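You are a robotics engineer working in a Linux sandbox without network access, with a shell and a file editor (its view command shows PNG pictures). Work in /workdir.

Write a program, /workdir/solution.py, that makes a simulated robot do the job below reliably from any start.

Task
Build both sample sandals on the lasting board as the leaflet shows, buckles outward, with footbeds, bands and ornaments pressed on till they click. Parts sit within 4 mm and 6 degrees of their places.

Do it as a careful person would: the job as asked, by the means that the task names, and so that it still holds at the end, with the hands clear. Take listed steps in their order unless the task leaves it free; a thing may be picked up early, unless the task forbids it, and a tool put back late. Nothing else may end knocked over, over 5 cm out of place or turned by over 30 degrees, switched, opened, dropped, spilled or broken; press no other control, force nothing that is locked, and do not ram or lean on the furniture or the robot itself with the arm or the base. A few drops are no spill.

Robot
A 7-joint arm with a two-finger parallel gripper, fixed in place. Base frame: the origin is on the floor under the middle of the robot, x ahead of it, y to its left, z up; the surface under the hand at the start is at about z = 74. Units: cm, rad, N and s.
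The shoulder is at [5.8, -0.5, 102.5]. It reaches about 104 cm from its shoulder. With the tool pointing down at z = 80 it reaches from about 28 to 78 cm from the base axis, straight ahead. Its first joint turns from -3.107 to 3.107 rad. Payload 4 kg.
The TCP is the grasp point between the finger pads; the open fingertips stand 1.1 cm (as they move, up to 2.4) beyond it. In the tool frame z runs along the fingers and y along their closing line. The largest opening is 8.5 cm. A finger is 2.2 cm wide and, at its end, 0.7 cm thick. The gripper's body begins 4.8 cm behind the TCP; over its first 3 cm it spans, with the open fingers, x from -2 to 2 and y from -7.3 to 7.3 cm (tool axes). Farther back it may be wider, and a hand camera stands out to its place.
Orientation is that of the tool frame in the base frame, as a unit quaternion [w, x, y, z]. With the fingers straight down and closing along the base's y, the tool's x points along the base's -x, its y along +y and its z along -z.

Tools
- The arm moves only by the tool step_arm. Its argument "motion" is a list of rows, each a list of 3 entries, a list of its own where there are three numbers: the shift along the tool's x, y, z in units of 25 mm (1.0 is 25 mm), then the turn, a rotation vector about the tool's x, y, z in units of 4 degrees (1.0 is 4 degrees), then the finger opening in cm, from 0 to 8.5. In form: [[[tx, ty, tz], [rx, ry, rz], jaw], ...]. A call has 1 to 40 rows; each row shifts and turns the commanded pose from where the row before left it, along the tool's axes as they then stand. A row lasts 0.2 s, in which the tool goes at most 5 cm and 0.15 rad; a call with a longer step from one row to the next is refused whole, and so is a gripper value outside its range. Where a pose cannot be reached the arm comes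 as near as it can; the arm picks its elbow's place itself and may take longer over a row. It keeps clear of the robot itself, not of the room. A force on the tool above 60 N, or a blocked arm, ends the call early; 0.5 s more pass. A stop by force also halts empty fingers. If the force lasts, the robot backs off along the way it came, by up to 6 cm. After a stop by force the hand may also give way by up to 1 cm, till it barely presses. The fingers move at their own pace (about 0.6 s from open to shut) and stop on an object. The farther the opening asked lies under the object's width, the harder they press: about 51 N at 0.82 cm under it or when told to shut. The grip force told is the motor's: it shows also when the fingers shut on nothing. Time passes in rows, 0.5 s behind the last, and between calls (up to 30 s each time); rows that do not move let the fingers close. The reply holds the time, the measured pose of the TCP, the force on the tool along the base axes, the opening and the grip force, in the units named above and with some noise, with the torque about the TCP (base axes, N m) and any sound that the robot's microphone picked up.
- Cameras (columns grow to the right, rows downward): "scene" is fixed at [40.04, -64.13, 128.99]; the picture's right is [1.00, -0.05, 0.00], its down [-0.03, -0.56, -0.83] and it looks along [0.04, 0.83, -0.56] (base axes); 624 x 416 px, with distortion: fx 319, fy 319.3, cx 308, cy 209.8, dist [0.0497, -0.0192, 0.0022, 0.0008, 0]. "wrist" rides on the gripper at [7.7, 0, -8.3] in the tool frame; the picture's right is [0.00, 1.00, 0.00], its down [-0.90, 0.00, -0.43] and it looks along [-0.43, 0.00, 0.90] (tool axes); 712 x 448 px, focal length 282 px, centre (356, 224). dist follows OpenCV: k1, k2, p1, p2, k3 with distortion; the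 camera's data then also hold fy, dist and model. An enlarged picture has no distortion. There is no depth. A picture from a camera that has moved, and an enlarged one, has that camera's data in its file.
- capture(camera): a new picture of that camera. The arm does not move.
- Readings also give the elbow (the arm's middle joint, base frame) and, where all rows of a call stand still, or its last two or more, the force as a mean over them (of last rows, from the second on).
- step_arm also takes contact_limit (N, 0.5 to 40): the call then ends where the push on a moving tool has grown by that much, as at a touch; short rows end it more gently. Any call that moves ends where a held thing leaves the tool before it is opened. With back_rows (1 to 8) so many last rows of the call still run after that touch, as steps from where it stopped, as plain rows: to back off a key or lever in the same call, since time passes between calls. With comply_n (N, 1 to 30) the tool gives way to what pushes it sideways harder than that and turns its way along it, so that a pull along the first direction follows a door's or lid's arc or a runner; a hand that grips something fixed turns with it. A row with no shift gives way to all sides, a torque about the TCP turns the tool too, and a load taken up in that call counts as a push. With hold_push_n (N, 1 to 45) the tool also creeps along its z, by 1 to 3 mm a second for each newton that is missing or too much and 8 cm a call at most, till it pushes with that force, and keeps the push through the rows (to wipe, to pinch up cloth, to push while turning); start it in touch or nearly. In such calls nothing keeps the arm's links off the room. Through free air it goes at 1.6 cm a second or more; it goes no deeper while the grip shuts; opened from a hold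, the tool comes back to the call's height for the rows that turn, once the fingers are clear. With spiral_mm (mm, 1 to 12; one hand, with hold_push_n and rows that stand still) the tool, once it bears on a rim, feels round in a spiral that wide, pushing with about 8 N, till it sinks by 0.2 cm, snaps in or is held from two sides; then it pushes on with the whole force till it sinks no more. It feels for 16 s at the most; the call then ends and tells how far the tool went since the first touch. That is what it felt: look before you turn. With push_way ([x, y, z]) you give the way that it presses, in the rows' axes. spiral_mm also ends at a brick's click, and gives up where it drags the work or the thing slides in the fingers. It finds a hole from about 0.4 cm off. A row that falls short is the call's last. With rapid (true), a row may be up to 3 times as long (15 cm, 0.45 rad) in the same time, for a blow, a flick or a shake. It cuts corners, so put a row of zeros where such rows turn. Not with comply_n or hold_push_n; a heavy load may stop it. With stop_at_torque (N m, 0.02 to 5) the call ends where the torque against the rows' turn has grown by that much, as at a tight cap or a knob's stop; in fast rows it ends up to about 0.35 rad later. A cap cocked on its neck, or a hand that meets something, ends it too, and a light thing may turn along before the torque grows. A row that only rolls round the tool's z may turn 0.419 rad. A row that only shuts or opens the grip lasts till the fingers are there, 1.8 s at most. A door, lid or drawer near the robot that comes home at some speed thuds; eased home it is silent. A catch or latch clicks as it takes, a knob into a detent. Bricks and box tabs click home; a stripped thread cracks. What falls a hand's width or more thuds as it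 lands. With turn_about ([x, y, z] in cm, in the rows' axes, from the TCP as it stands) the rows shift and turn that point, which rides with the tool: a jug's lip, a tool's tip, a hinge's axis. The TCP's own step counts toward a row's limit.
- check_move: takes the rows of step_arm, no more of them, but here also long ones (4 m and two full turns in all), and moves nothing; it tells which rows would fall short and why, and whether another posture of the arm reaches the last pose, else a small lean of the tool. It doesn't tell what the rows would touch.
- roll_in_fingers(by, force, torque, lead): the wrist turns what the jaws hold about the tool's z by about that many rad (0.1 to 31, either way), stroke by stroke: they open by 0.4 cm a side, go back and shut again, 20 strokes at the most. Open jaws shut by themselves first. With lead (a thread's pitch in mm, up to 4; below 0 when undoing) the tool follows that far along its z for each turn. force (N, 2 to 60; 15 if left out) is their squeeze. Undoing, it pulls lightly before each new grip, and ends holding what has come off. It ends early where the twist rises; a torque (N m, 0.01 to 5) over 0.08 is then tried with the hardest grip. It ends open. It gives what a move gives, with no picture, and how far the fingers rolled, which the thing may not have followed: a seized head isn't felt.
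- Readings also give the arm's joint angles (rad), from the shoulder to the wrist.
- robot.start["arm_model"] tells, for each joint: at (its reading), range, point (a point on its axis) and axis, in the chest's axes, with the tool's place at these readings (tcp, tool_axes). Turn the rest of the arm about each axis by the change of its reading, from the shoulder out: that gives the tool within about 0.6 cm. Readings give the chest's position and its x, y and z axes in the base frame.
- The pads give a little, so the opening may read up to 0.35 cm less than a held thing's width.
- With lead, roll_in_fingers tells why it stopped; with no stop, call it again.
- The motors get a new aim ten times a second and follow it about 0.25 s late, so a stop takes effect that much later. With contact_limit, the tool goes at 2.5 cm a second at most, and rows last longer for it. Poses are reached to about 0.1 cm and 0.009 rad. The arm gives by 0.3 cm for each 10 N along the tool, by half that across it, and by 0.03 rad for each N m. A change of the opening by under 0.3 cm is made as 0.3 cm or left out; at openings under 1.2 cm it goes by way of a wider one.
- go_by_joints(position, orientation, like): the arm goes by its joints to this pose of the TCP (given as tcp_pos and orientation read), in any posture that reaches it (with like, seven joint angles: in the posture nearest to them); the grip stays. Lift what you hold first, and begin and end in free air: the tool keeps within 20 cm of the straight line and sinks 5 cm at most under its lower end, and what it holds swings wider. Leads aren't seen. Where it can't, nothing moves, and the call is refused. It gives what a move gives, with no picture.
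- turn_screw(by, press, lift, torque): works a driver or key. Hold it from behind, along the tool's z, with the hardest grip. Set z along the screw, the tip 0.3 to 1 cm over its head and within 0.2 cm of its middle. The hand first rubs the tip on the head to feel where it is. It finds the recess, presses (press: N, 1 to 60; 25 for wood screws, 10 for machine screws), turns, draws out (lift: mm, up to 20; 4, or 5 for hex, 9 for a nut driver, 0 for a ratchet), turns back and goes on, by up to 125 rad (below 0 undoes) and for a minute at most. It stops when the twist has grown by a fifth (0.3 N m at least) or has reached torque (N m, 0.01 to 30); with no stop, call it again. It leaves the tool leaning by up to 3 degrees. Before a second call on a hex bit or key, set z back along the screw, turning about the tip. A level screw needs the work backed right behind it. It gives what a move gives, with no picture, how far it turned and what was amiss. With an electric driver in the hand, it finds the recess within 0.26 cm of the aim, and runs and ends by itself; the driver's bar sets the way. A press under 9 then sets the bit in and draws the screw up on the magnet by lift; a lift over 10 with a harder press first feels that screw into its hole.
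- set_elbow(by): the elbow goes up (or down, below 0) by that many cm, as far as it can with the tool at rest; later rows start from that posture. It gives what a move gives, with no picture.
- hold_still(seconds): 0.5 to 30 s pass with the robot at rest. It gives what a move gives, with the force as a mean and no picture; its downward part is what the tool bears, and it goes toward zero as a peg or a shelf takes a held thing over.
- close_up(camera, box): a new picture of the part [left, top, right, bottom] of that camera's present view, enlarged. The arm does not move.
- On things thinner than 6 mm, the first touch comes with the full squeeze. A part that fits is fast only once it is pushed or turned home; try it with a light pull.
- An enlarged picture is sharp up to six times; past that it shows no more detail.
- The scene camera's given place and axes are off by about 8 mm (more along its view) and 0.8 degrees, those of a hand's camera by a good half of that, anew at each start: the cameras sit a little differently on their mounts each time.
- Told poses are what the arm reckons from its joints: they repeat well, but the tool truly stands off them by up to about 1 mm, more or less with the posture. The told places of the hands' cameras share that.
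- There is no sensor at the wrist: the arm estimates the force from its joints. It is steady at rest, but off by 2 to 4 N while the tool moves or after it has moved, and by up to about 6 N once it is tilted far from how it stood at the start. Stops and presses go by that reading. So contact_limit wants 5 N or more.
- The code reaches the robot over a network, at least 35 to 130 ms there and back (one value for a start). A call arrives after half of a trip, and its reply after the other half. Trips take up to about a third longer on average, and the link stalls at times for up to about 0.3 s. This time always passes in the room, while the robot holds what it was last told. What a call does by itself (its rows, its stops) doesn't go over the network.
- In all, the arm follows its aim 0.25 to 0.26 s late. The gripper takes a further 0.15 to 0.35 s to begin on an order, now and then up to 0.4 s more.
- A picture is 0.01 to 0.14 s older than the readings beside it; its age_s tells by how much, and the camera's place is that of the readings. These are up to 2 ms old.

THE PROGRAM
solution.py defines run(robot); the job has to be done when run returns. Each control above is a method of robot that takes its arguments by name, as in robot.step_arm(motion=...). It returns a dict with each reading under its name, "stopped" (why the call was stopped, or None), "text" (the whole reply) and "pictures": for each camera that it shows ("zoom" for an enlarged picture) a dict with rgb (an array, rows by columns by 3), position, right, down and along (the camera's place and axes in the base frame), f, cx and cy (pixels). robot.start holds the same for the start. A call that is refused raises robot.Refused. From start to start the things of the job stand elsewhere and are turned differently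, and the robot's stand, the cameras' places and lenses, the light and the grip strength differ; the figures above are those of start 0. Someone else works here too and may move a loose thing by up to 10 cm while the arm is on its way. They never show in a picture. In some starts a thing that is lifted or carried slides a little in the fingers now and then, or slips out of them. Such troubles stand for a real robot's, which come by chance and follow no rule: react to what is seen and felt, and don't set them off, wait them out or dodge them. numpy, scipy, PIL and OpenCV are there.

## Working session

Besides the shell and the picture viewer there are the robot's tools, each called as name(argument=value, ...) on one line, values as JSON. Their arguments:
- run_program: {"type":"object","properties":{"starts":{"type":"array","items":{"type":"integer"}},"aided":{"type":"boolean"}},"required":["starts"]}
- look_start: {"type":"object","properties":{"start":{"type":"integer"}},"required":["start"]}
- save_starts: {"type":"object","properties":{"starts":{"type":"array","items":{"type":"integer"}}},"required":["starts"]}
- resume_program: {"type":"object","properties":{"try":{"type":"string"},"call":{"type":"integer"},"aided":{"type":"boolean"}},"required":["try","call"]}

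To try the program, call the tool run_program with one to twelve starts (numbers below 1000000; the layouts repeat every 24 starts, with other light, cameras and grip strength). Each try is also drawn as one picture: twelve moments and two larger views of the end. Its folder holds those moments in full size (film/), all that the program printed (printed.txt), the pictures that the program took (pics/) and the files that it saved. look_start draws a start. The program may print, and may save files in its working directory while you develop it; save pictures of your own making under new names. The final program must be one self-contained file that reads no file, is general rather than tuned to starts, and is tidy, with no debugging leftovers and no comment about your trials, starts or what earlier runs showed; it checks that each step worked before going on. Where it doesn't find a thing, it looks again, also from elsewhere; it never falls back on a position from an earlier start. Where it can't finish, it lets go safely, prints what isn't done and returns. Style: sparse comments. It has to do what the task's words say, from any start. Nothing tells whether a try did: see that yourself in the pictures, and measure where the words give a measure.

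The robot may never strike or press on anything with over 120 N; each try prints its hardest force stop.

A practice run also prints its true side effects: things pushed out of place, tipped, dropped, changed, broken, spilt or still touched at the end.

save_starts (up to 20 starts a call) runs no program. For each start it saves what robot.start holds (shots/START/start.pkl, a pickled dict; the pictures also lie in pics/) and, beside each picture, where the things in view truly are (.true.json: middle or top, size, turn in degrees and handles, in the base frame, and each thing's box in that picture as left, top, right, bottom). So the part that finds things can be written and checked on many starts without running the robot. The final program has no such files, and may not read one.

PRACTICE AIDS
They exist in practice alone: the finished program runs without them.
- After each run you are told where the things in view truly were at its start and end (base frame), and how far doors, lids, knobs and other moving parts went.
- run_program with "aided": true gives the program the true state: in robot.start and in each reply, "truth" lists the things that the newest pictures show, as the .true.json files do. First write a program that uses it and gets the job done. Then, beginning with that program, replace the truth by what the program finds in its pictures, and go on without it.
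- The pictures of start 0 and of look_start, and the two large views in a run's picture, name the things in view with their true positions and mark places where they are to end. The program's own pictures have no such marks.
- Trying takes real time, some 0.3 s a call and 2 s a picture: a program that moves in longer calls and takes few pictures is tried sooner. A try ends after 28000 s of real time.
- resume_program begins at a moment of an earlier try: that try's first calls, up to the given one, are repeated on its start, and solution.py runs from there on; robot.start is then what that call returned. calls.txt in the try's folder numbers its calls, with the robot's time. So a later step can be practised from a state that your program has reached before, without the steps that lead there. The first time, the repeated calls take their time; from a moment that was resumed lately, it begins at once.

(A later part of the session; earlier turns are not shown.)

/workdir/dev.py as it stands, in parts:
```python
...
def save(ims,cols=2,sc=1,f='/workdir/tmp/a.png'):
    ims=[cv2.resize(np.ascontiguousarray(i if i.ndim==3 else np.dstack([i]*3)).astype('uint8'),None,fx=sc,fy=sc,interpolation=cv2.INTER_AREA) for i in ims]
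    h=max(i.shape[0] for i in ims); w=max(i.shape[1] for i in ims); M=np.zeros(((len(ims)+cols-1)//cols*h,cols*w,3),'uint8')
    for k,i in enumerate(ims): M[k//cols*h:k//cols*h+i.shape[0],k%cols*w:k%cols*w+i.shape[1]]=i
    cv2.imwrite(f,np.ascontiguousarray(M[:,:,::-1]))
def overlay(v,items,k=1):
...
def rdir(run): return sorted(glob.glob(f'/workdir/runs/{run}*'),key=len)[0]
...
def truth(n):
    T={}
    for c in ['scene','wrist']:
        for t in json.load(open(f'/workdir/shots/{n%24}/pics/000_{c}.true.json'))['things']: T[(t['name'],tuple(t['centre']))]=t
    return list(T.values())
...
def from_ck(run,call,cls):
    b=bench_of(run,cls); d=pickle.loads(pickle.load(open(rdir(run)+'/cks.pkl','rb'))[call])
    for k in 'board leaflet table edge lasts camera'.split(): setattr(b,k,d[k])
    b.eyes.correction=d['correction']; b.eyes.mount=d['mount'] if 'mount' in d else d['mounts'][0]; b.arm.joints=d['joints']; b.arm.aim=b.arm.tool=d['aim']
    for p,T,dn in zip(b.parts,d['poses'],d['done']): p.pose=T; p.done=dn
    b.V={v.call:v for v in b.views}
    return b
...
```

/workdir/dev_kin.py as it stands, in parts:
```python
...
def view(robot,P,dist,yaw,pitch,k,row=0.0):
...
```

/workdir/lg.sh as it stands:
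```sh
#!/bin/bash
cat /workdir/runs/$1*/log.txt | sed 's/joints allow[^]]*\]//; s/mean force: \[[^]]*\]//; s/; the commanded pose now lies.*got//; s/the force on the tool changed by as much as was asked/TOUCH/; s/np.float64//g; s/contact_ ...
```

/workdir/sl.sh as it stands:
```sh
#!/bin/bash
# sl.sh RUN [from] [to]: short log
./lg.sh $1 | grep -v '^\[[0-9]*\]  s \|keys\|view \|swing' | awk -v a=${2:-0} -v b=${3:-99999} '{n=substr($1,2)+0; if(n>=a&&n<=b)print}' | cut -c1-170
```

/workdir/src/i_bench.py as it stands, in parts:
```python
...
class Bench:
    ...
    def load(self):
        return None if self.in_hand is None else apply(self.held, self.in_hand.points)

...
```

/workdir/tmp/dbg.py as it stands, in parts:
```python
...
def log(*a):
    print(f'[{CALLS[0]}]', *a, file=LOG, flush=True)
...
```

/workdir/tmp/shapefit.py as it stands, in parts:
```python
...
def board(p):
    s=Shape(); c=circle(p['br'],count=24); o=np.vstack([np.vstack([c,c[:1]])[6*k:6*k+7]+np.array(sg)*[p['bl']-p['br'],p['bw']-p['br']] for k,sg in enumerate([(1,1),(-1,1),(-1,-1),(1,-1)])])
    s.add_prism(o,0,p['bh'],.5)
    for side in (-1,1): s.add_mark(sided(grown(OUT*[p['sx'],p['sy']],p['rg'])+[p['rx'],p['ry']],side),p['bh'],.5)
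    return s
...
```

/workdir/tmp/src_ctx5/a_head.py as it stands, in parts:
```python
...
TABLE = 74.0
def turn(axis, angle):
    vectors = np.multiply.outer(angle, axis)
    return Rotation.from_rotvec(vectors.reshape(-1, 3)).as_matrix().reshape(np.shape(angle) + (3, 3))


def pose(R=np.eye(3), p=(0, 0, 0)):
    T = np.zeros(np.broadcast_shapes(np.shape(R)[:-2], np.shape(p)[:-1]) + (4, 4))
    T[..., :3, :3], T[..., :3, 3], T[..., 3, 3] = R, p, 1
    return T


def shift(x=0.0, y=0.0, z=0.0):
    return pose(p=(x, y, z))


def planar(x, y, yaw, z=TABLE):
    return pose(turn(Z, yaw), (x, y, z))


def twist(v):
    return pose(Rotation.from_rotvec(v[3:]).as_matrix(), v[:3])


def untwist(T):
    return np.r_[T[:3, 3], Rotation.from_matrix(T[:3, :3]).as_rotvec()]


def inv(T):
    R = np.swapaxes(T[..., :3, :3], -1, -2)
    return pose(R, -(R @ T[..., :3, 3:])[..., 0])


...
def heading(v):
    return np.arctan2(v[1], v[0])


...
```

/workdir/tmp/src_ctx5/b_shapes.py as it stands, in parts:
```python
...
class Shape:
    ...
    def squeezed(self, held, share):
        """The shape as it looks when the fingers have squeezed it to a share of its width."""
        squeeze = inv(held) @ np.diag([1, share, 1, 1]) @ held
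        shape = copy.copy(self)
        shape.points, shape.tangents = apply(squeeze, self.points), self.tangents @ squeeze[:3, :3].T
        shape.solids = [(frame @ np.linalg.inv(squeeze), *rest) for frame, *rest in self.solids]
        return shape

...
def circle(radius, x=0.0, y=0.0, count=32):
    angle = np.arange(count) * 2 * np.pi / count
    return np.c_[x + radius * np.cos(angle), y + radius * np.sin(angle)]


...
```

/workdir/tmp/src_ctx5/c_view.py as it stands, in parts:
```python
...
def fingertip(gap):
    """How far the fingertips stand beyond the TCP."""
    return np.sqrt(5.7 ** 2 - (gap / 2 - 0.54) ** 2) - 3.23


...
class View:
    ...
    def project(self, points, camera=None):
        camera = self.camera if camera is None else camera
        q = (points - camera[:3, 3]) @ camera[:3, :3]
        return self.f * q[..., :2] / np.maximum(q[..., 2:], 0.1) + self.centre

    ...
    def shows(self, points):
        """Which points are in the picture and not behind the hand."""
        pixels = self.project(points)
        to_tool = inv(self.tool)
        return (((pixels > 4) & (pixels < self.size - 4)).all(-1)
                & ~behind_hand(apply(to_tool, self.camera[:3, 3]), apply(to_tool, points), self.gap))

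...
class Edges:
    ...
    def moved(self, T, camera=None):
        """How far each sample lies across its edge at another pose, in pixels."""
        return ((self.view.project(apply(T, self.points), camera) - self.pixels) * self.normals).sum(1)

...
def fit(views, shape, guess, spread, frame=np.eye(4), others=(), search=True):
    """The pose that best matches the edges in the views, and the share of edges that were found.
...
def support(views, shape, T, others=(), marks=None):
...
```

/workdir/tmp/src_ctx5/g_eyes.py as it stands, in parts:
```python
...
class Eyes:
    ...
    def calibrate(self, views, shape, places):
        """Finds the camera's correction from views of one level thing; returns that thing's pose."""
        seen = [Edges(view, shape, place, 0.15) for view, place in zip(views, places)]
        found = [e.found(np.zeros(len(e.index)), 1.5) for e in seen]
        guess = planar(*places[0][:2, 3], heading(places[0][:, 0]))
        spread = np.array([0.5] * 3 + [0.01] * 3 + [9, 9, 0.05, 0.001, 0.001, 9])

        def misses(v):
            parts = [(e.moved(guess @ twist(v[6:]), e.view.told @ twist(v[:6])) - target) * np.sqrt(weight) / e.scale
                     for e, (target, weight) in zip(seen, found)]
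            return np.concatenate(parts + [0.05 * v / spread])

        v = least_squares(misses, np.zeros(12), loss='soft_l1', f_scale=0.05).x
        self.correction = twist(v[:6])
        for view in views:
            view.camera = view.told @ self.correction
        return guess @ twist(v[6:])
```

View /workdir/tmp/a.png

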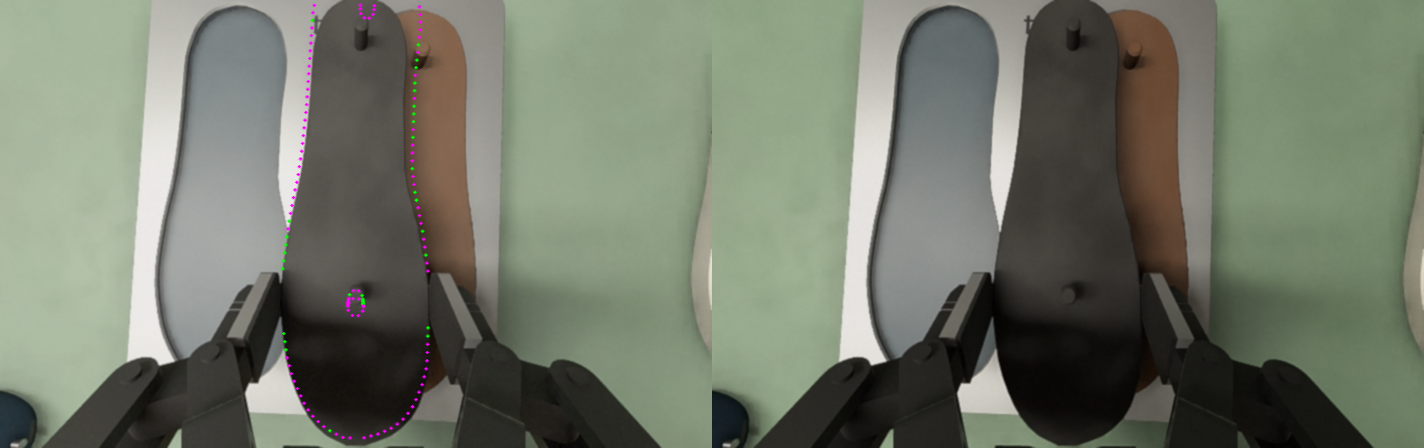

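```bash
cd /workdir && ./lg.sh 026_start46 | awk '/^\[5[0-9]\]|^\[8[0-9]\]/' | grep " s " | cut -c1-100; cat > tmp/t2.py <<'E'
exec(open('dev.py').read())
b=from_ck('026_start46',48,Builder)
save([b.V[57].rgb,b.V[86].rgb,b.V[120].rgb,b.V[70].rgb],cols=2,sc=.8)
b=from_ck('026_start18',59,Builder); v=b.V[71]; part=b.parts[1]
g=[g for g in np.flatnonzero(np.linalg.norm(part.grasps[:,:3,3]-[-5.52,-0.01,2.04],axis=1)<0.03) if (v.tool@inv(part.grasps[g]))[2,2]>.9][0]
held=inv(part.grasps[g]); frame=inv(held)@shift(z=fingertip(7.42)-.5)
for sq in (.8,.83,.866,.9,.93,1):
    sh=part.shape.squeezed(held,sq); best=(None,0)
    for sw in np.radians(range(-16,17,4)):
        with contextlib.suppress(Trouble): best=max(best,fit([v],sh,v.tool@held@frame@pose(turn(Y,sw))@inv(frame),[1.3,.15,1,.03,.1,.04],frame),key=lambda f:f[1])
    u=untwist(inv(v.tool)@best[0]@inv(held)); print(sq,u[:3].round(2),np.degrees(u[3:]).round(1),round(best[1],2))
E
python3 tmp/t2.py
```

```text
[52]  s 1  [73.48, 14.66, 81.72] F [1.1, 0.9, 1.1] gap 7.01 0.1  
[53]  s 14 {'cl': 6} [73.55, 14.65, 76.41] F [0.4, -1.2, 3.3] gap 7.04 0.8  
[54]  s 3  [73.6, 14.86, 76.92] F [-2.3, 1.1, 10.7] gap 4.65 1.3   
[55]  s 5  [73.51, 14.68, 82.75] F [-0.2, 0.9, 0.0] gap 4.65 0.1  
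[58]  s 2  [69.7, 20.18, 84.87] F [1.0, -0.3, -1.5] gap 4.65 0.1  
[59]  s 3  [69.7, 20.18, 84.87] F [0.9, -0.3, -1.3] gap 8.53 0.1   
[81]  s 1  [63.15, 50.17, 81.51] F [0.7, 0.3, 0.7] gap 8.53 0.0  
[82]  s 14 {'cl': 6} [63.06, 50.19, 75.88] F [1.1, 0.8, 2.2] gap 8.53 0.1  
[83]  s 3  [63.07, 50.23, 76.16] F [0.6, -0.8, 3.0] gap 6.67 9.8   
[84]  s 5  [63.1, 50.12, 82.29] F [0.1, 0.4, 0.2] gap 6.63 9.4  
[87]  s 2  [61.65, 30.72, 84.08] F [0.4, 0.5, -2.4] gap 6.79 14.2  
[89]  s 15 {'cl': 6} [63.14, 50.29, 76.33] F [0.9, 0.7, 1.0] gap 6.67 10.4 stopped in row 15: TOUCH
0.8 [ 0.56  0.   -0.54] [-0.  -2.7  0.1] 0.56
0.83 [ 0.62 -0.01 -0.14] [ 0.3 -8.  -0.7] 0.76
0.866 [ 0.32 -0.02  0.19] [ 0.4 -8.  -0.8] 0.78
0.9 [0.04 0.   0.39] [ 0.4 -8.1 -0.9] 0.75
0.93 [-0.36  0.01  0.47] [ 0.1 -5.7 -0.6] 0.59
1 [-1.04  0.04  0.91] [-0.2 -1.6  0.1] 0.42
```

View /workdir/tmp/a.png

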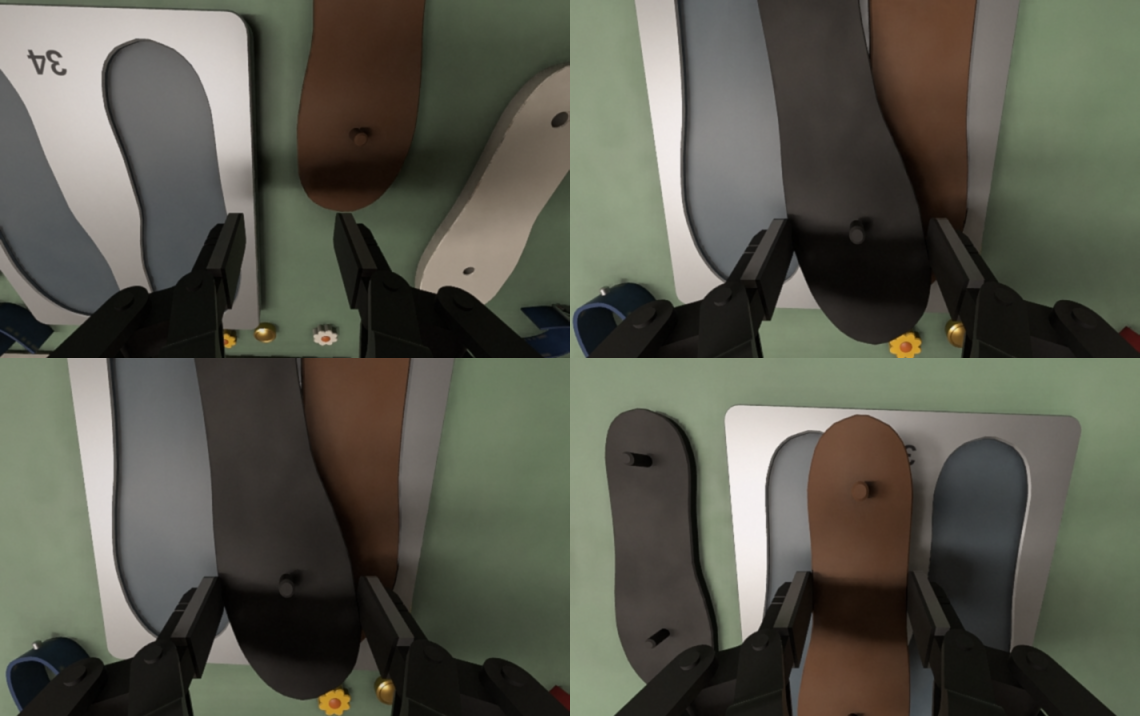

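```bash
cd /workdir && for r in runs/02[46]*; do grep -A12 "advance .* outsole" $r/log.txt | grep -A6 "sight" | grep "step_arm 5 " | sed 's/.*gap//' | awk '{printf "%s/%s ", $1,$2}'; done; echo; cat > tmp/t2.py <<'E'
exec(open('dev.py').read())
for run in sorted(glob.glob('runs/02[46]_*')):
    name=run.split('/')[1]; c=pickle.load(open(run+'/cks.pkl','rb')); k=min(c)
    b=from_ck(name,k,Builder); u=untwist(b.eyes.correction); t=[t for t in truth(b.n) if 'board' in t['name']]
    print(name,u[:3].round(2),np.degrees(u[3:]).round(2),'board',b.board[:3,3].round(2), np.degrees(np.arccos(b.board[2,2])).round(2), [ (round(support([v],b.board_shape,b.board),2)) for v in b.views[1:8] if v.shows(b.board[None,:3,3])[0]])
E
python3 tmp/t2.py
```

```text
4.88/18.5 4.88/18.9 4.88/18.4 4.88/16.7 4.92/15.4 4.88/15.6 4.96/14.0 4.96/14.0 4.88/18.5 4.88/17.1 4.93/18.2 4.93/17.4 4.93/18.6 4.92/15.8 4.92/14.1 4.96/15.4 4.93/15.5 4.88/16.1 4.88/16.4 4.87/19.7 4.87/18.9 4.95/14.1 4.95/14.7 5.02/17.4 4.95/14.8 4.91/14.2 4.91/12.5 4.91/15.6 4.88/15.1 4.91/14.4 4.88/14.8 4.91/14.2 4.91/14.7 4.91/14.9 4.88/18.5 6.59/11.7 6.59/11.4 6.59/11.5 6.62/11.4 6.59/11.5 6.62/11.2 6.62/10.4 4.96/15.2 4.96/12.7 4.93/14.8 4.96/13.3 4.96/13.0 4.96/13.3 4.93/14.6 4.93/14.7 4.93/13.9 4.93/14.7 4.96/14.0 4.87/14.8 4.87/15.2 4.91/17.8 4.89/17.9 4.95/14.1 4.93/14.0 4.86/14.2 4.86/13.8 4.65/0.1 4.87/16.7 6.63/9.4 6.63/9.3 6.63/9.1 6.63/8.9 6.63/9.6 
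024_start10 [ 0.07  0.47 -0.14] [-0.16 -0.04  0.13] board [67.06 17.95 74.01] 0.16 [np.float64(1.0), np.float64(0.9), np.float64(0.89), np.float64(0.9), np.float64(0.95)]
024_start11 [ 0.38  0.45 -0.97] [-0.12 -0.43 -0.16] board [66.98 17.96 74.  ] 0.08 [np.float64(1.0), np.float64(0.95), np.float64(0.96), np.float64(0.91), np.float64(0.98)]
024_start12 [0.57 0.35 1.1 ] [-0.35 -0.34  0.02] board [61.98 22.97 74.02] 0.06 [np.float64(1.0), np.float64(0.99), np.float64(0.93), np.float64(0.88), np.float64(0.97)]
024_start13 [ 0.56  0.06 -0.19] [0.17 0.18 0.01] board [66.97 13.06 74.  ] 0.21 [np.float64(1.0), np.float64(0.91), np.float64(0.94), np.float64(0.87), np.float64(0.98)]
024_start6 [ 0.09 -0.25  0.18] [ 0.35 -0.26 -0.09] board [66.95 17.98 74.01] 0.17 [np.float64(1.0), np.float64(0.92), np.float64(0.94), np.float64(0.87), np.float64(0.93)]
024_start7 [-0.33  0.1   0.45] [-0.5   0.14 -0.16] board [67.   18.04 74.  ] 0.19 [np.float64(1.0), np.float64(0.94), np.float64(0.97), np.float64(0.87), np.float64(0.98)]
024_start8 [-0.2   0.25 -0.63] [ 0.11  0.24 -0.46] board [67.   22.95 73.97] 0.12 [np.float64(1.0), np.float64(0.97), np.float64(0.93), np.float64(1.0), np.float64(0.99)]
024_start9 [ 0.    0.18 -0.32] [ 0.41 -0.23  0.17] board [67.   12.95 74.  ] 0.09 [np.float64(1.0), np.float64(0.93), np.float64(0.96), np.float64(0.89), np.float64(0.96)]
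026_start14 [ 0.07  0.04 -1.1 ] [ 0.08 -0.21 -0.05] board [66.98 13.01 74.  ] 0.14 [np.float64(1.0), np.float64(0.92), np.float64(0.98), np.float64(0.92), np.float64(0.97)]
026_start15 [ 0.21 -0.06 -0.22] [-0.46 -0.29 -0.04] board [66.87 17.91 74.  ] 0.12 [np.float64(1.0), np.float64(0.92), np.float64(0.93), np.float64(0.92), np.float64(0.98)]
026_start16 [ 0.03  0.01 -0.11] [-0.06 -0.31 -0.6 ] board [62.09 28.04 74.  ] 0.05 [np.float64(1.0), np.float64(0.93), np.float64(0.89), np.float64(0.88), np.float64(0.91)]
026_start17 [0.1  0.13 0.05] [0.53 0.13 0.28] board [66.97 22.99 74.01] 0.13 [np.float64(1.0), np.float64(0.97), np.float64(0.95), np.float64(0.87), np.float64(0.97)]
026_start18 [ 0.02 -0.3  -0.02] [-0.48  0.05 -0.21] board [72.08 27.99 73.9 ] 0.07 [np.float64(1.0), np.float64(0.94), np.float64(0.89), np.float64(1.0), np.float64(0.99)]
026_start20 [-0.15 -0.08  0.42] [-0.   -0.33  0.7 ] board [61.99 28.05 73.87] 0.12 [np.float64(1.0), np.float64(0.94), np.float64(0.9), np.float64(0.9), np.float64(1.0)]
026_start21 [-0.18  0.02 -0.16] [-0.3  -0.27  0.22] board [71.97 18.15 74.36] 0.3 [np.float64(1.0), np.float64(0.89), np.float64(0.96), np.float64(1.0), np.float64(0.94)]
026_start23 [-0.15 -0.31 -0.74] [-0.17 -0.36  0.08] board [61.98 17.86 74.  ] 0.1 [np.float64(1.0), np.float64(0.96), np.float64(0.92), np.float64(0.87), np.float64(0.96)]
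026_start31 [0.37 0.34 0.59] [ 0.09 -0.32  0.23] board [66.92 18.   74.01] 0.23 [np.float64(1.0), np.float64(0.93), np.float64(0.91), np.float64(0.86), np.float64(0.96)]
026_start37 [-0.33  0.19 -0.33] [-0.51  0.25 -0.64] board [67.08 13.03 74.  ] 0.06 [np.float64(1.0), np.float64(0.94), np.float64(0.87), np.float64(0.92), np.float64(0.97)]
026_start43 [ 0.27  0.22 -0.25] [-0.33  0.1  -0.12] board [62.07 23.01 74.  ] 0.07 [np.float64(1.0), np.float64(0.94), np.float64(0.96), np.float64(0.94), np.float64(0.91)]
026_start46 [-0.11 -0.06  1.2 ] [-0.39 -0.39  0.37] board [67.04 33.07 73.94] 0.26 [np.float64(1.0), np.float64(0.93), np.float64(0.93), np.float64(1.0), np.float64(0.9)]
```

```bash
cd /workdir && python3 - <<'E'
f='src/g_eyes.py'; s=open(f).read()
def sub(a,b):
    global s
    assert a in s,a; s=s.replace(a,b,1)
sub('''        guess = planar(*places[0][:2, 3], heading(places[0][:, 0]))
        spread = np.array([0.5] * 3 + [0.01] * 3 + [9, 9, 0.05, 0.001, 0.001, 9])

        def misses(v):
            parts = [(e.moved(guess @ twist(v[6:]), e.view.told @ twist(v[:6])) - target) * np.sqrt(weight) / e.scale
                     for e, (target, weight) in zip(seen, found)]
            return np.concatenate(parts + [0.05 * v / spread])

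        v = least_squares(misses, np.zeros(12), loss='soft_l1', f_scale=0.05).x
''','''
        def misses(v):
            parts = [(e.moved(planar(*v[6:]), e.view.told @ twist(v[:6])) - target) * np.sqrt(weight) / e.scale
                     for e, (target, weight) in zip(seen, found)]
            return np.concatenate(parts + [0.1 * v[:3], 5 * v[3:6]])

        guess = np.r_[np.zeros(6), places[0][:2, 3], heading(places[0][:, 0])]
        v = least_squares(misses, guess, loss='soft_l1', f_scale=0.05).x
''')
sub("return guess @ twist(v[6:])","return planar(*v[6:])")
sub("views of one level thing;","views of one thing on the table;")
open(f,'w').write(s)
E
cat > tmp/t2.py <<'E'
exec(open('dev.py').read())
for run in sorted(glob.glob('runs/026_*')):
    name=run.split('/')[1]; c=pickle.load(open(run+'/cks.pkl','rb')); k=min(c)
    b=from_ck(name,k,Builder); u0=untwist(b.eyes.correction); B0=b.board.copy()
    vs=[b.views[1]]+b.views[4:8]
    for v in vs: v.camera=v.told@b.eyes.correction
    places=[fit([v],b.board_shape,b.board,np.array([1,1,.5,.01,.01,.03])*.25)[0] for v in vs]
    B=b.eyes.calibrate(vs,b.board_shape,places); u=untwist(b.eyes.correction)
    res=[(fit([v],b.board_shape,B,np.array([1,1,.5,.01,.01,.03])*.25)[0]-B)[:3,3] for v in vs]
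    print(name,(u-u0)[:3].round(2),np.degrees((u-u0)[3:]).round(2),'board',B[:3,3].round(2),'res',np.abs(res).max(0).round(2), 'tilts',[int(np.degrees(np.arccos(-v.tool[2,2]))) for v in vs])
E
python3 tmp/t2.py
```

```text
026_start14 [-0.01 -0.   -0.  ] [-0.    0.02 -0.02] board [66.98 13.01 74.  ] res [0.02 0.01 0.03] tilts [10, 9, 10, 9, 10]
026_start15 [ 0.   -0.    0.01] [ 0.   -0.01  0.  ] board [66.87 17.91 74.  ] res [0.02 0.   0.03] tilts [9, 9, 9, 10, 10]
026_start16 [-0. -0.  0.] [-0.    0.01 -0.01] board [62.09 28.04 74.  ] res [0.02 0.01 0.03] tilts [10, 10, 9, 9, 9]
026_start17 [-0.01 -0.01  0.01] [-0.    0.02 -0.03] board [66.97 22.99 74.  ] res [0.03 0.02 0.03] tilts [9, 10, 9, 9, 10]
026_start18 [ 0.01  0.01 -0.09] [-0.02 -0.02  0.01] board [72.08 27.99 74.  ] res [0.01 0.01 0.02] tilts [10, 10, 9, 20, 19]
026_start20 [-0.01  0.05 -0.12] [ 0.05  0.03 -0.02] board [61.99 28.04 74.  ] res [0.01 0.01 0.01] tilts [19, 9, 9, 9, 19]
026_start21 [-0.14 -0.06  0.35] [ 0.01  0.29 -0.18] board [71.95 18.12 74.  ] res [0.03 0.02 0.05] tilts [9, 9, 10, 20, 9]
026_start23 [-0.01  0.    0.  ] [-0.    0.02 -0.01] board [61.98 17.86 74.  ] res [0.01 0.01 0.04] tilts [10, 10, 9, 10, 10]
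026_start31 [-0.02 -0.    0.01] [-0.    0.03 -0.03] board [66.91 18.   74.  ] res [0.01 0.01 0.03] tilts [10, 10, 10, 9, 10]
026_start37 [-0. -0.  0.] [-0.    0.01 -0.01] board [67.08 13.03 74.  ] res [0.03 0.01 0.04] tilts [10, 10, 10, 10, 10]
026_start43 [-0.01 -0.    0.  ] [-0.    0.01 -0.01] board [62.07 23.01 74.  ] res [0.02 0.01 0.01] tilts [10, 10, 9, 9, 9]
026_start46 [-0.06 -0.01 -0.05] [-0.04  0.11 -0.08] board [67.03 33.07 74.  ] res [0.02 0.01 0.01] tilts [9, 9, 9, 19, 9]
```

```bash
cd /workdir && ./sl.sh 026_start21 256 300 | grep "sight\|TROUBLE" | head -12; cat > tmp/t2.py <<'E'
exec(open('dev.py').read())
ims=[]
for name,p in (('026_start16',[28.3,65.6,75]),('026_start17',[36.4,66.9,75])):
    c=pickle.load(open(rdir(name)+'/cks.pkl','rb')); b=from_ck(name,min(c),Builder)
    v=b.views[3]; im=overlay(v,[]); cv2.circle(im,tuple(v.project(np.array(p)).astype(int)),25,(255,0,255),1)
    cv2.polylines(im,[v.project(np.c_[b.edge,np.full(len(b.edge),TABLE+1)]).astype(np.int32)],True,(255,255,0),1); ims.append(im)
    print(b.edge.round().tolist())
save(ims,cols=2)
E
python3 tmp/t2.py
```

```text
[267] sight (76.08,-20.40,74.00 y-114.7 t0.0) (76.18,-20.27,74.00 y-115.3 t0.0) 0.47
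[267] sight (76.08,-20.40,74.00 y-114.7 t0.0) (76.18,-20.27,74.00 y-115.3 t0.0) 0.46
[269] sight (76.08,-20.40,74.00 y-114.7 t0.0) (75.86,-20.22,74.00 y-114.9 t0.0) 0.77
[282] sight (75.70,-17.04,74.00 y-133.0 t0.0) (75.41,-17.03,74.00 y-132.7 t0.0) 0.49
[282] sight (75.70,-17.04,74.00 y-133.0 t0.0) (75.40,-17.04,74.00 y-132.7 t0.0) 0.49
[284] sight (75.70,-17.04,74.00 y-133.0 t0.0) (75.34,-16.87,74.00 y-132.9 t0.0) 0.54
[284] sight (75.70,-17.04,74.00 y-133.0 t0.0) (75.60,-17.14,74.00 y-133.3 t0.0) 0.55
[284] TROUBLE it is not where it was
[290] sight (75.50,-16.97,74.00 y-132.9 t0.0) (75.37,-17.06,74.00 y-132.8 t0.0) 0.55
[290] sight (75.50,-16.97,74.00 y-132.9 t0.0) (75.37,-17.06,74.00 y-132.8 t0.0) 0.56
[292] sight (75.50,-16.97,74.00 y-132.9 t0.0) (75.45,-16.98,74.00 y-132.8 t0.0) 0.51
[292] sight (75.50,-16.97,74.00 y-132.9 t0.0) (75.53,-17.09,74.00 y-133.3 t0.0) 0.55
[[100.0, 74.0], [100.0, 75.0], [88.0, 87.0], [86.0, 88.0], [23.0, 88.0], [23.0, 88.0], [23.0, 6.0], [23.0, -16.0], [23.0, -29.0], [86.0, -29.0], [100.0, 29.0]]
[[105.0, 68.0], [104.0, 70.0], [92.0, 82.0], [91.0, 83.0], [72.0, 83.0], [27.0, 83.0], [27.0, 51.0], [28.0, -23.0], [28.0, -35.0], [90.0, -35.0], [104.0, 23.0], [105.0, 42.0]]
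```

View /workdir/tmp/a.png

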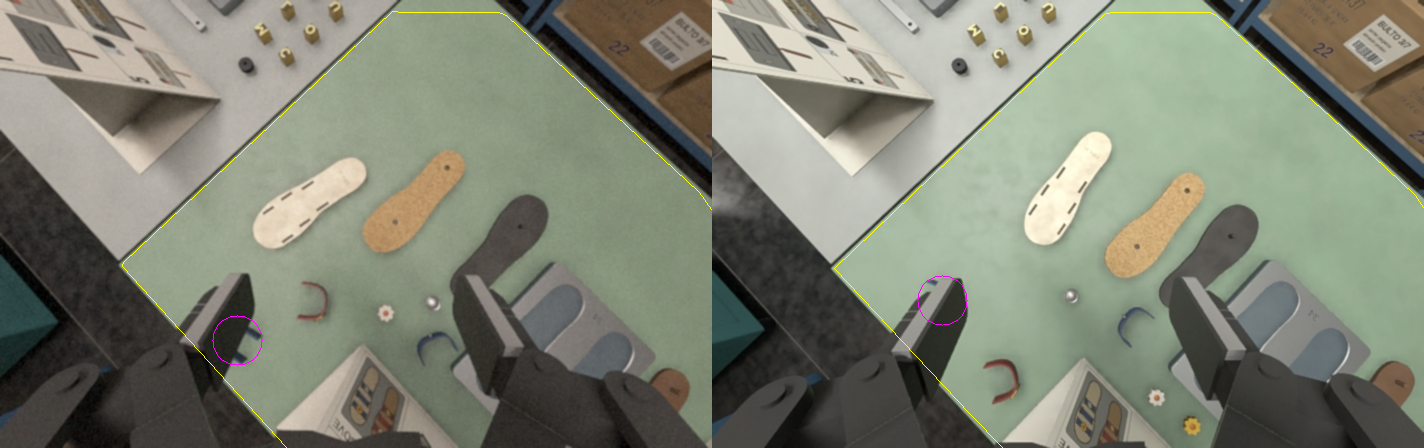

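```bash
cd /workdir && for r in 026_start18 026_start14; do ./lg.sh $r | grep -B5 "came down" | grep -v "view\|swing" | cut -c1-150; done; ./lg.sh 026_start16 | grep -B7 "did not come down" | grep -v "view\|swing" | cut -c1-150;  ./sl.sh 026_start16 40 70 | cut -c1-130 | head -12; ./sl.sh 026_start16 | awk '/advance right concho/{f=1} f{print}' | head -42 | cut -c1-120
```

```text
[82] sight (79.97,45.07,74.00 y88.3 t0.0) (79.91,45.11,74.00 y88.3 t0.0) 0.98
[83]  s 1  [74.45, 45.2, 81.55] F [-2.1, -0.6, -0.1] gap 8.51 0.0  
[84]  s 14 {'cl': 6} [74.44, 45.22, 78.25] F [-1.9, -1.6, 0.3] gap 8.51 0.1 stopped in row 10: TOUCH
[84] TROUBLE the fingers came down on something
--
[91] sight (79.95,45.08,74.00 y88.3 t0.0) (79.90,45.12,74.00 y88.3 t0.0) 0.95
[92]  s 1  [74.34, 45.2, 81.6] F [-0.1, -1.8, -0.7] gap 8.51 0.1  
[93]  s 14 {'cl': 6} [74.42, 45.2, 77.79] F [-2.5, 0.2, -1.1] gap 8.51 0.2 stopped in row 11: TOUCH
[93] TROUBLE the fingers came down on something
[72] sight (70.31,41.78,74.00 y92.1 t0.0) (70.33,41.81,74.00 y92.1 t0.0) 1.0
[73]  s 1  [72.84, 41.68, 81.92] F [0.3, -0.6, -0.8] gap 7.04 0.0  
[74]  s 14 {'cl': 6} [72.87, 41.73, 76.85] F [0.3, -0.3, 1.5] gap 7.04 0.1 stopped in row 14: TOUCH
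[74] TROUBLE the fingers came down on something
[119] sight (65.23,61.50,74.00 y91.7 t0.0) (65.15,61.49,74.00 y91.8 t0.0) 1.0
[121]  s 1  [69.37, 61.38, 83.24] F [-1.0, -0.8, 3.6] gap 0.79 0.0  
[122]  s 12 {'cl': 6} [69.33, 61.34, 78.72] F [-1.5, 0.8, 4.6] gap 0.79 0.0  
[123]  s 12 {'cl': 6} [69.51, 61.46, 77.68] F [-2.8, -0.8, 9.1] gap 0.79 0.1  
[123] TROUBLE the fingers did not come down on its top
[41] CHECKPOINT survey
[41] advance left outsole (65.06,10.59,74.00 y96.8 t0.0) direct 0.26 here 0.13 final 0.13
[41] pick [ 2.6  -0.18  2.19] width 5.59 lean 0.0
[44] sight (65.06,10.59,74.00 y96.8 t0.0) (64.97,10.68,74.00 y96.9 t0.0) 0.9
[48] hover [ 0.3 -7.5 -3.3]
[50] in hand 11 [0.24 -0.07 -0.44 | 0.2 -3.6 -0.1] 0.83
[50] base (62.09,28.04,74.00 y90.0 t0.0) [0.04 0.05 -0.01 | -0.0 0.0 -0.1] 0.93
[54] touched [0.03 0.04 0.6 ]
[55] hover [ 0.5 -7.5 -3.3]
[57] in hand 11 [0.14 -0.03 -0.06 | 0.1 -3.7 0.1] 0.84
[57] base (62.13,28.08,73.99 y89.9 t0.0) [-0.03 -0.01 0.00 | -0.0 0.0 0.1] 0.87
[57] TROUBLE it cannot be put on as it is held
[562] advance right concho (55.23,47.46,74.00 y100.2 t0.0) direct 0.0 here 0.0 final 0.0
[562] pick [0.   0.   2.58] width 2.4 lean 0.0
[566] sight (55.23,47.46,74.00 y100.2 t0.0) (55.23,47.47,74.00 y100.5 t0.0) 0.94
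[570] hover [-3.   0.  -3.6]
[572] in hand 1 [-0.19 -0.06 0.27 | -0.1 0.2 -0.0] 0.91
[572] base (63.31,33.43,77.84 y-90.3 t0.3) [-0.15 -0.04 -0.05 | 0.0 -0.0 -0.2] 0.95
[576] touched [0.01 0.01 0.29]
[581] guided [0.26 0.08 0.  ]
[585] pressed [ 0.61  0.25 -0.38] 18.0
[586] in hand 8 [0.71 -0.01 0.44 | 0.0 -32.8 0.0] 0.9
[586] unclicked 0.39 1.0
[587] hover [-0.6  0.  -4.6]
[589] in hand 1 [0.71 0.02 -0.69 | -0.0 -0.8 -0.0] 1.0
[589] base (63.46,33.47,77.79 y-90.5 t0.3) [0.01 -0.03 -0.01 | -0.0 -0.0 0.0] 1.0
[589] hover [-0.5  0.  -4.6]
[592] in hand 0 [0.00 0.00 -0.00 | 0.0 -0.0 0.0] 0.98
[592] base (63.45,33.50,77.78 y-90.5 t0.3) [0.00 0.07 0.01 | -0.0 -0.0 -0.1] 0.92
[596] touched [-0.    0.04  0.57]
[600] guided [0.04 0.04 0.57]
[601] felt [-0.22  0.13  0.48]
[602] hover [-0.5  0.  -4.6]
[604] in hand 0 [0.00 0.00 0.00 | 0.0 -0.0 0.0] 0.98
[604] base (63.45,33.44,77.78 y-90.6 t0.2) [0.21 -0.13 0.01 | -0.0 0.0 0.1] 0.87
[608] touched [0.03 0.02 0.58]
[612] guided [0.05 0.03 0.57]
[613] felt [-0.06 -0.14  0.43]
[614] TROUBLE it does not go in
[615] CHECKPOINT right concho
[624] advance right concho (55.18,47.19,74.00 y100.1 t0.0) direct 0.0 here 0.0 final 0.0
[624] pick [0.   0.   2.58] width 2.4 lean 0.0
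[627] sight (55.18,47.19,74.00 y100.1 t0.0) (55.13,47.41,74.00 y100.0 t0.0) 0.91
[631] hover [-3.   0.  -3.6]
[633] in hand 1 [-0.17 -0.06 0.21 | -0.2 0.3 -0.0] 0.94
[633] base (63.24,33.57,77.79 y-90.4 t0.2) [0.04 0.11 0.01 | 0.0 -0.0 -0.0] 0.95
[637] touched [0.02 0.04 0.34]
[640] guided [0.07 0.02 0.33]
[641] felt [-0.04  0.13  0.16]
[643] pressed [-0.12 -0.04 -0.35] 5.0
[646] inspect [0.01 0.02 0.02 | -0.2 -0.1 165.0] 1.0
[646] miss 0.02 0.03 True
[646] CHECKPOINT right concho
[646] advance left flower (48.52,51.83,74.00 y99.9 t0.0) direct 0.0 here 0.0 final 0.0
```

```bash
cd /workdir && cat > stats.py <<'E'
import sys,glob,re,collections
for run in sorted(glob.glob(f'/workdir/runs/{sys.argv[1]}*')):
    part=None; seq=collections.OrderedDict()
    for l in open(run+'/log.txt'):
        l=l.split('] ',1)[-1]
        m=re.match(r'advance (\w+) (\w+)',l)
        if m: part=m[1][0]+m[2][:3]; seq.setdefault(part,'')
        if part is None: continue
        for k,c in (('drag','D'),('pick','p'),('put down','d'),('touched','t'),('guided','g'),('felt','F'),('pressed','P'),('unclicked','U'),('TROUBLE','!'),('miss','.')):
            if l.startswith(k): seq[part]+=c+('w' if k=='pick' and 'width 0.9' in l else '')
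    chk=[(l.split('check ')[1].split(' [')[0],[float(x) for x in re.findall(r'-?\d+\.\d+',l.split('[')[2])]) for l in open(run+'/log.txt') if '] check ' in l]
    w=max([(round((v[0]**2+v[1]**2+v[2]**2)**.5,2),n) for n,v in chk],default=''); lo=min([(v[6],n) for n,v in chk],default='')
    print(run.split('start')[1],' '.join(f'{k}:{v}' for k,v in seq.items() if not re.fullmatch(r'(D|pd)?ptg?P?\.',v)),'|',w,lo)
E
python3 stats.py 026
```

```text
14 lmid:p!pt. lfoo:DDptP. rfoo:DDptP. rtoe:pdptgPU.. | (0.28, 'left buckle band') (0.72, 'right buckle band')
15 rins:pdptPU.. | (0.21, 'right concho') (0.73, 'right instep band')
16 lout:pt!pt. lmid:D!DDpt. rfoo:DptPU.. rins:p!pdptP. lbuc:p!pdptP. rbuc:pdp!ptP. rcon:ptgPUtgFtgF!ptgFP. | (0.35, 'left concho') (0.76, 'left concho')
17 rout:pd!pd!pd!pd!pd!pd!pd!pdp!p! |  
18 rout:p!p!p!p!p!p!p!p!p!p! |  
20 rfoo:DDptP. | (0.24, 'right flower') (0.74, 'left buckle band')
21 lout:p!p!p!p!p!p!p!p!p!pt. lfoo:DDp!p!p!p!p!p!p!p! |  
23 rbuc:pwdptP. rcon:ptgF. | (0.27, 'right toe band') (0.76, 'right buckle band')
31 rins:pwdptP. | (0.36, 'right buckle band') (0.48, 'right concho')
37 lfoo:DDptgFP. ltoe:pwdptP. | (0.35, 'left toe band') (0.71, 'left toe band')
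43 rins:pd!ptP. | (0.23, 'right buckle band') (0.75, 'left buckle band')
46 lout:p!pt. rout:p!p!p!p!pt. lmid:DptgF. lfoo:p!ptP. rfoo:DDptP. rtoe:pdp!ptP. | (0.23, 'right footbed') (0.72, 'left buckle band')
```

```bash
cd /workdir && for r in runs/02[346]*; do n=${r#runs/}; grep -n "TROUBLE.*left the tool" $r/log.txt | cut -d: -f1 | while read l; do echo "-- $n"; head -$l $r/log.txt | grep "advance" | tail -1 | cut -c1-75; head -$l $r/log.txt | tail -4 | grep -v TROUBLE | grep "left the tool" | sed 's/F \[.*//' | cut -c1-90; tail -n +$l $r/log.txt | grep -m1 advance | cut -c1-75; done; done
```

```text
-- 023_start3
[192] advance left instep band (-15.36,-45.79,75.10 y34.5 t90.0) direct inf
[200]     go_by_joints 0  [-16.26, -44.45, 82.97] 
[206] advance left instep band (-8.98,-48.69,75.10 y44.1 t90.0) direct inf 
-- 024_start10
[145] advance right footbed (44.88,62.84,74.00 y-59.0 t0.0) direct 0.82 her
[152]     step_arm 5  [41.02, 60.28, 81.76] 
[156] advance right footbed (45.01,62.67,74.00 y-59.0 t0.0) direct 0.83 her
-- 024_start10
[384] advance left toe band (63.17,-5.17,75.00 y45.0 t90.0) direct 2.54 her
[393]     go_by_joints 0  [58.36, 1.38, 89.67] 
[399] advance left toe band (51.60,1.44,75.00 y-6.9 t90.0) direct inf here 
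-- 024_start13
[207] advance left instep band (59.32,-18.55,75.10 y-15.0 t90.0) direct 2.1
[215]     go_by_joints 0  [60.11, -15.5, 83.12] 
[221] advance left instep band (59.78,-24.88,75.10 y-10.9 t90.0) direct 2.1
-- 026_start16
[298] advance right instep band (29.03,62.84,75.10 y12.7 t90.0) direct inf 
[306]     step_arm 5  [28.81, 64.08, 82.91] 
[312] advance right instep band (30.11,61.26,75.10 y20.5 t90.0) direct inf 
-- 026_start16
[349] advance left buckle band (39.96,63.31,75.00 y-141.3 t90.0) direct 2.1
[360]     go_by_joints 0  [44.7, 56.02, 88.16] 
[375] advance left buckle band (47.58,63.84,75.00 y-80.9 t90.0) direct inf 
-- 026_start16
[423] advance right buckle band (60.00,-16.14,75.00 y180.0 t90.0) direct 2.
[432]     go_by_joints 0  [60.87, -9.83, 83.67] 
[438] advance right buckle band (65.80,-17.09,75.00 y-132.1 t90.0) direct 2
-- 026_start43
[179] advance right instep band (37.63,63.46,75.10 y47.8 t90.0) direct inf 
[189]     go_by_joints 0  [36.8, 64.36, 82.96] 
[195] advance right instep band (42.66,62.93,75.10 y73.4 t90.0) direct 2.31
-- 026_start46
[212] advance left footbed (73.25,-13.15,74.00 y23.8 t0.0) direct 0.26 here
[220]     go_by_joints 0  [70.4, 18.34, 83.02] 
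[224] advance left footbed (68.71,16.75,74.00 y81.6 t0.0) direct 0.26 here 
-- 026_start46
[472] advance right toe band (62.83,8.57,75.00 y30.0 t90.0) direct 2.17 her
[480]     go_by_joints 0  [61.3, 11.72, 82.87] 
[488] advance right toe band (66.76,-2.21,75.00 y6.4 t90.0) direct 2.17 her
```

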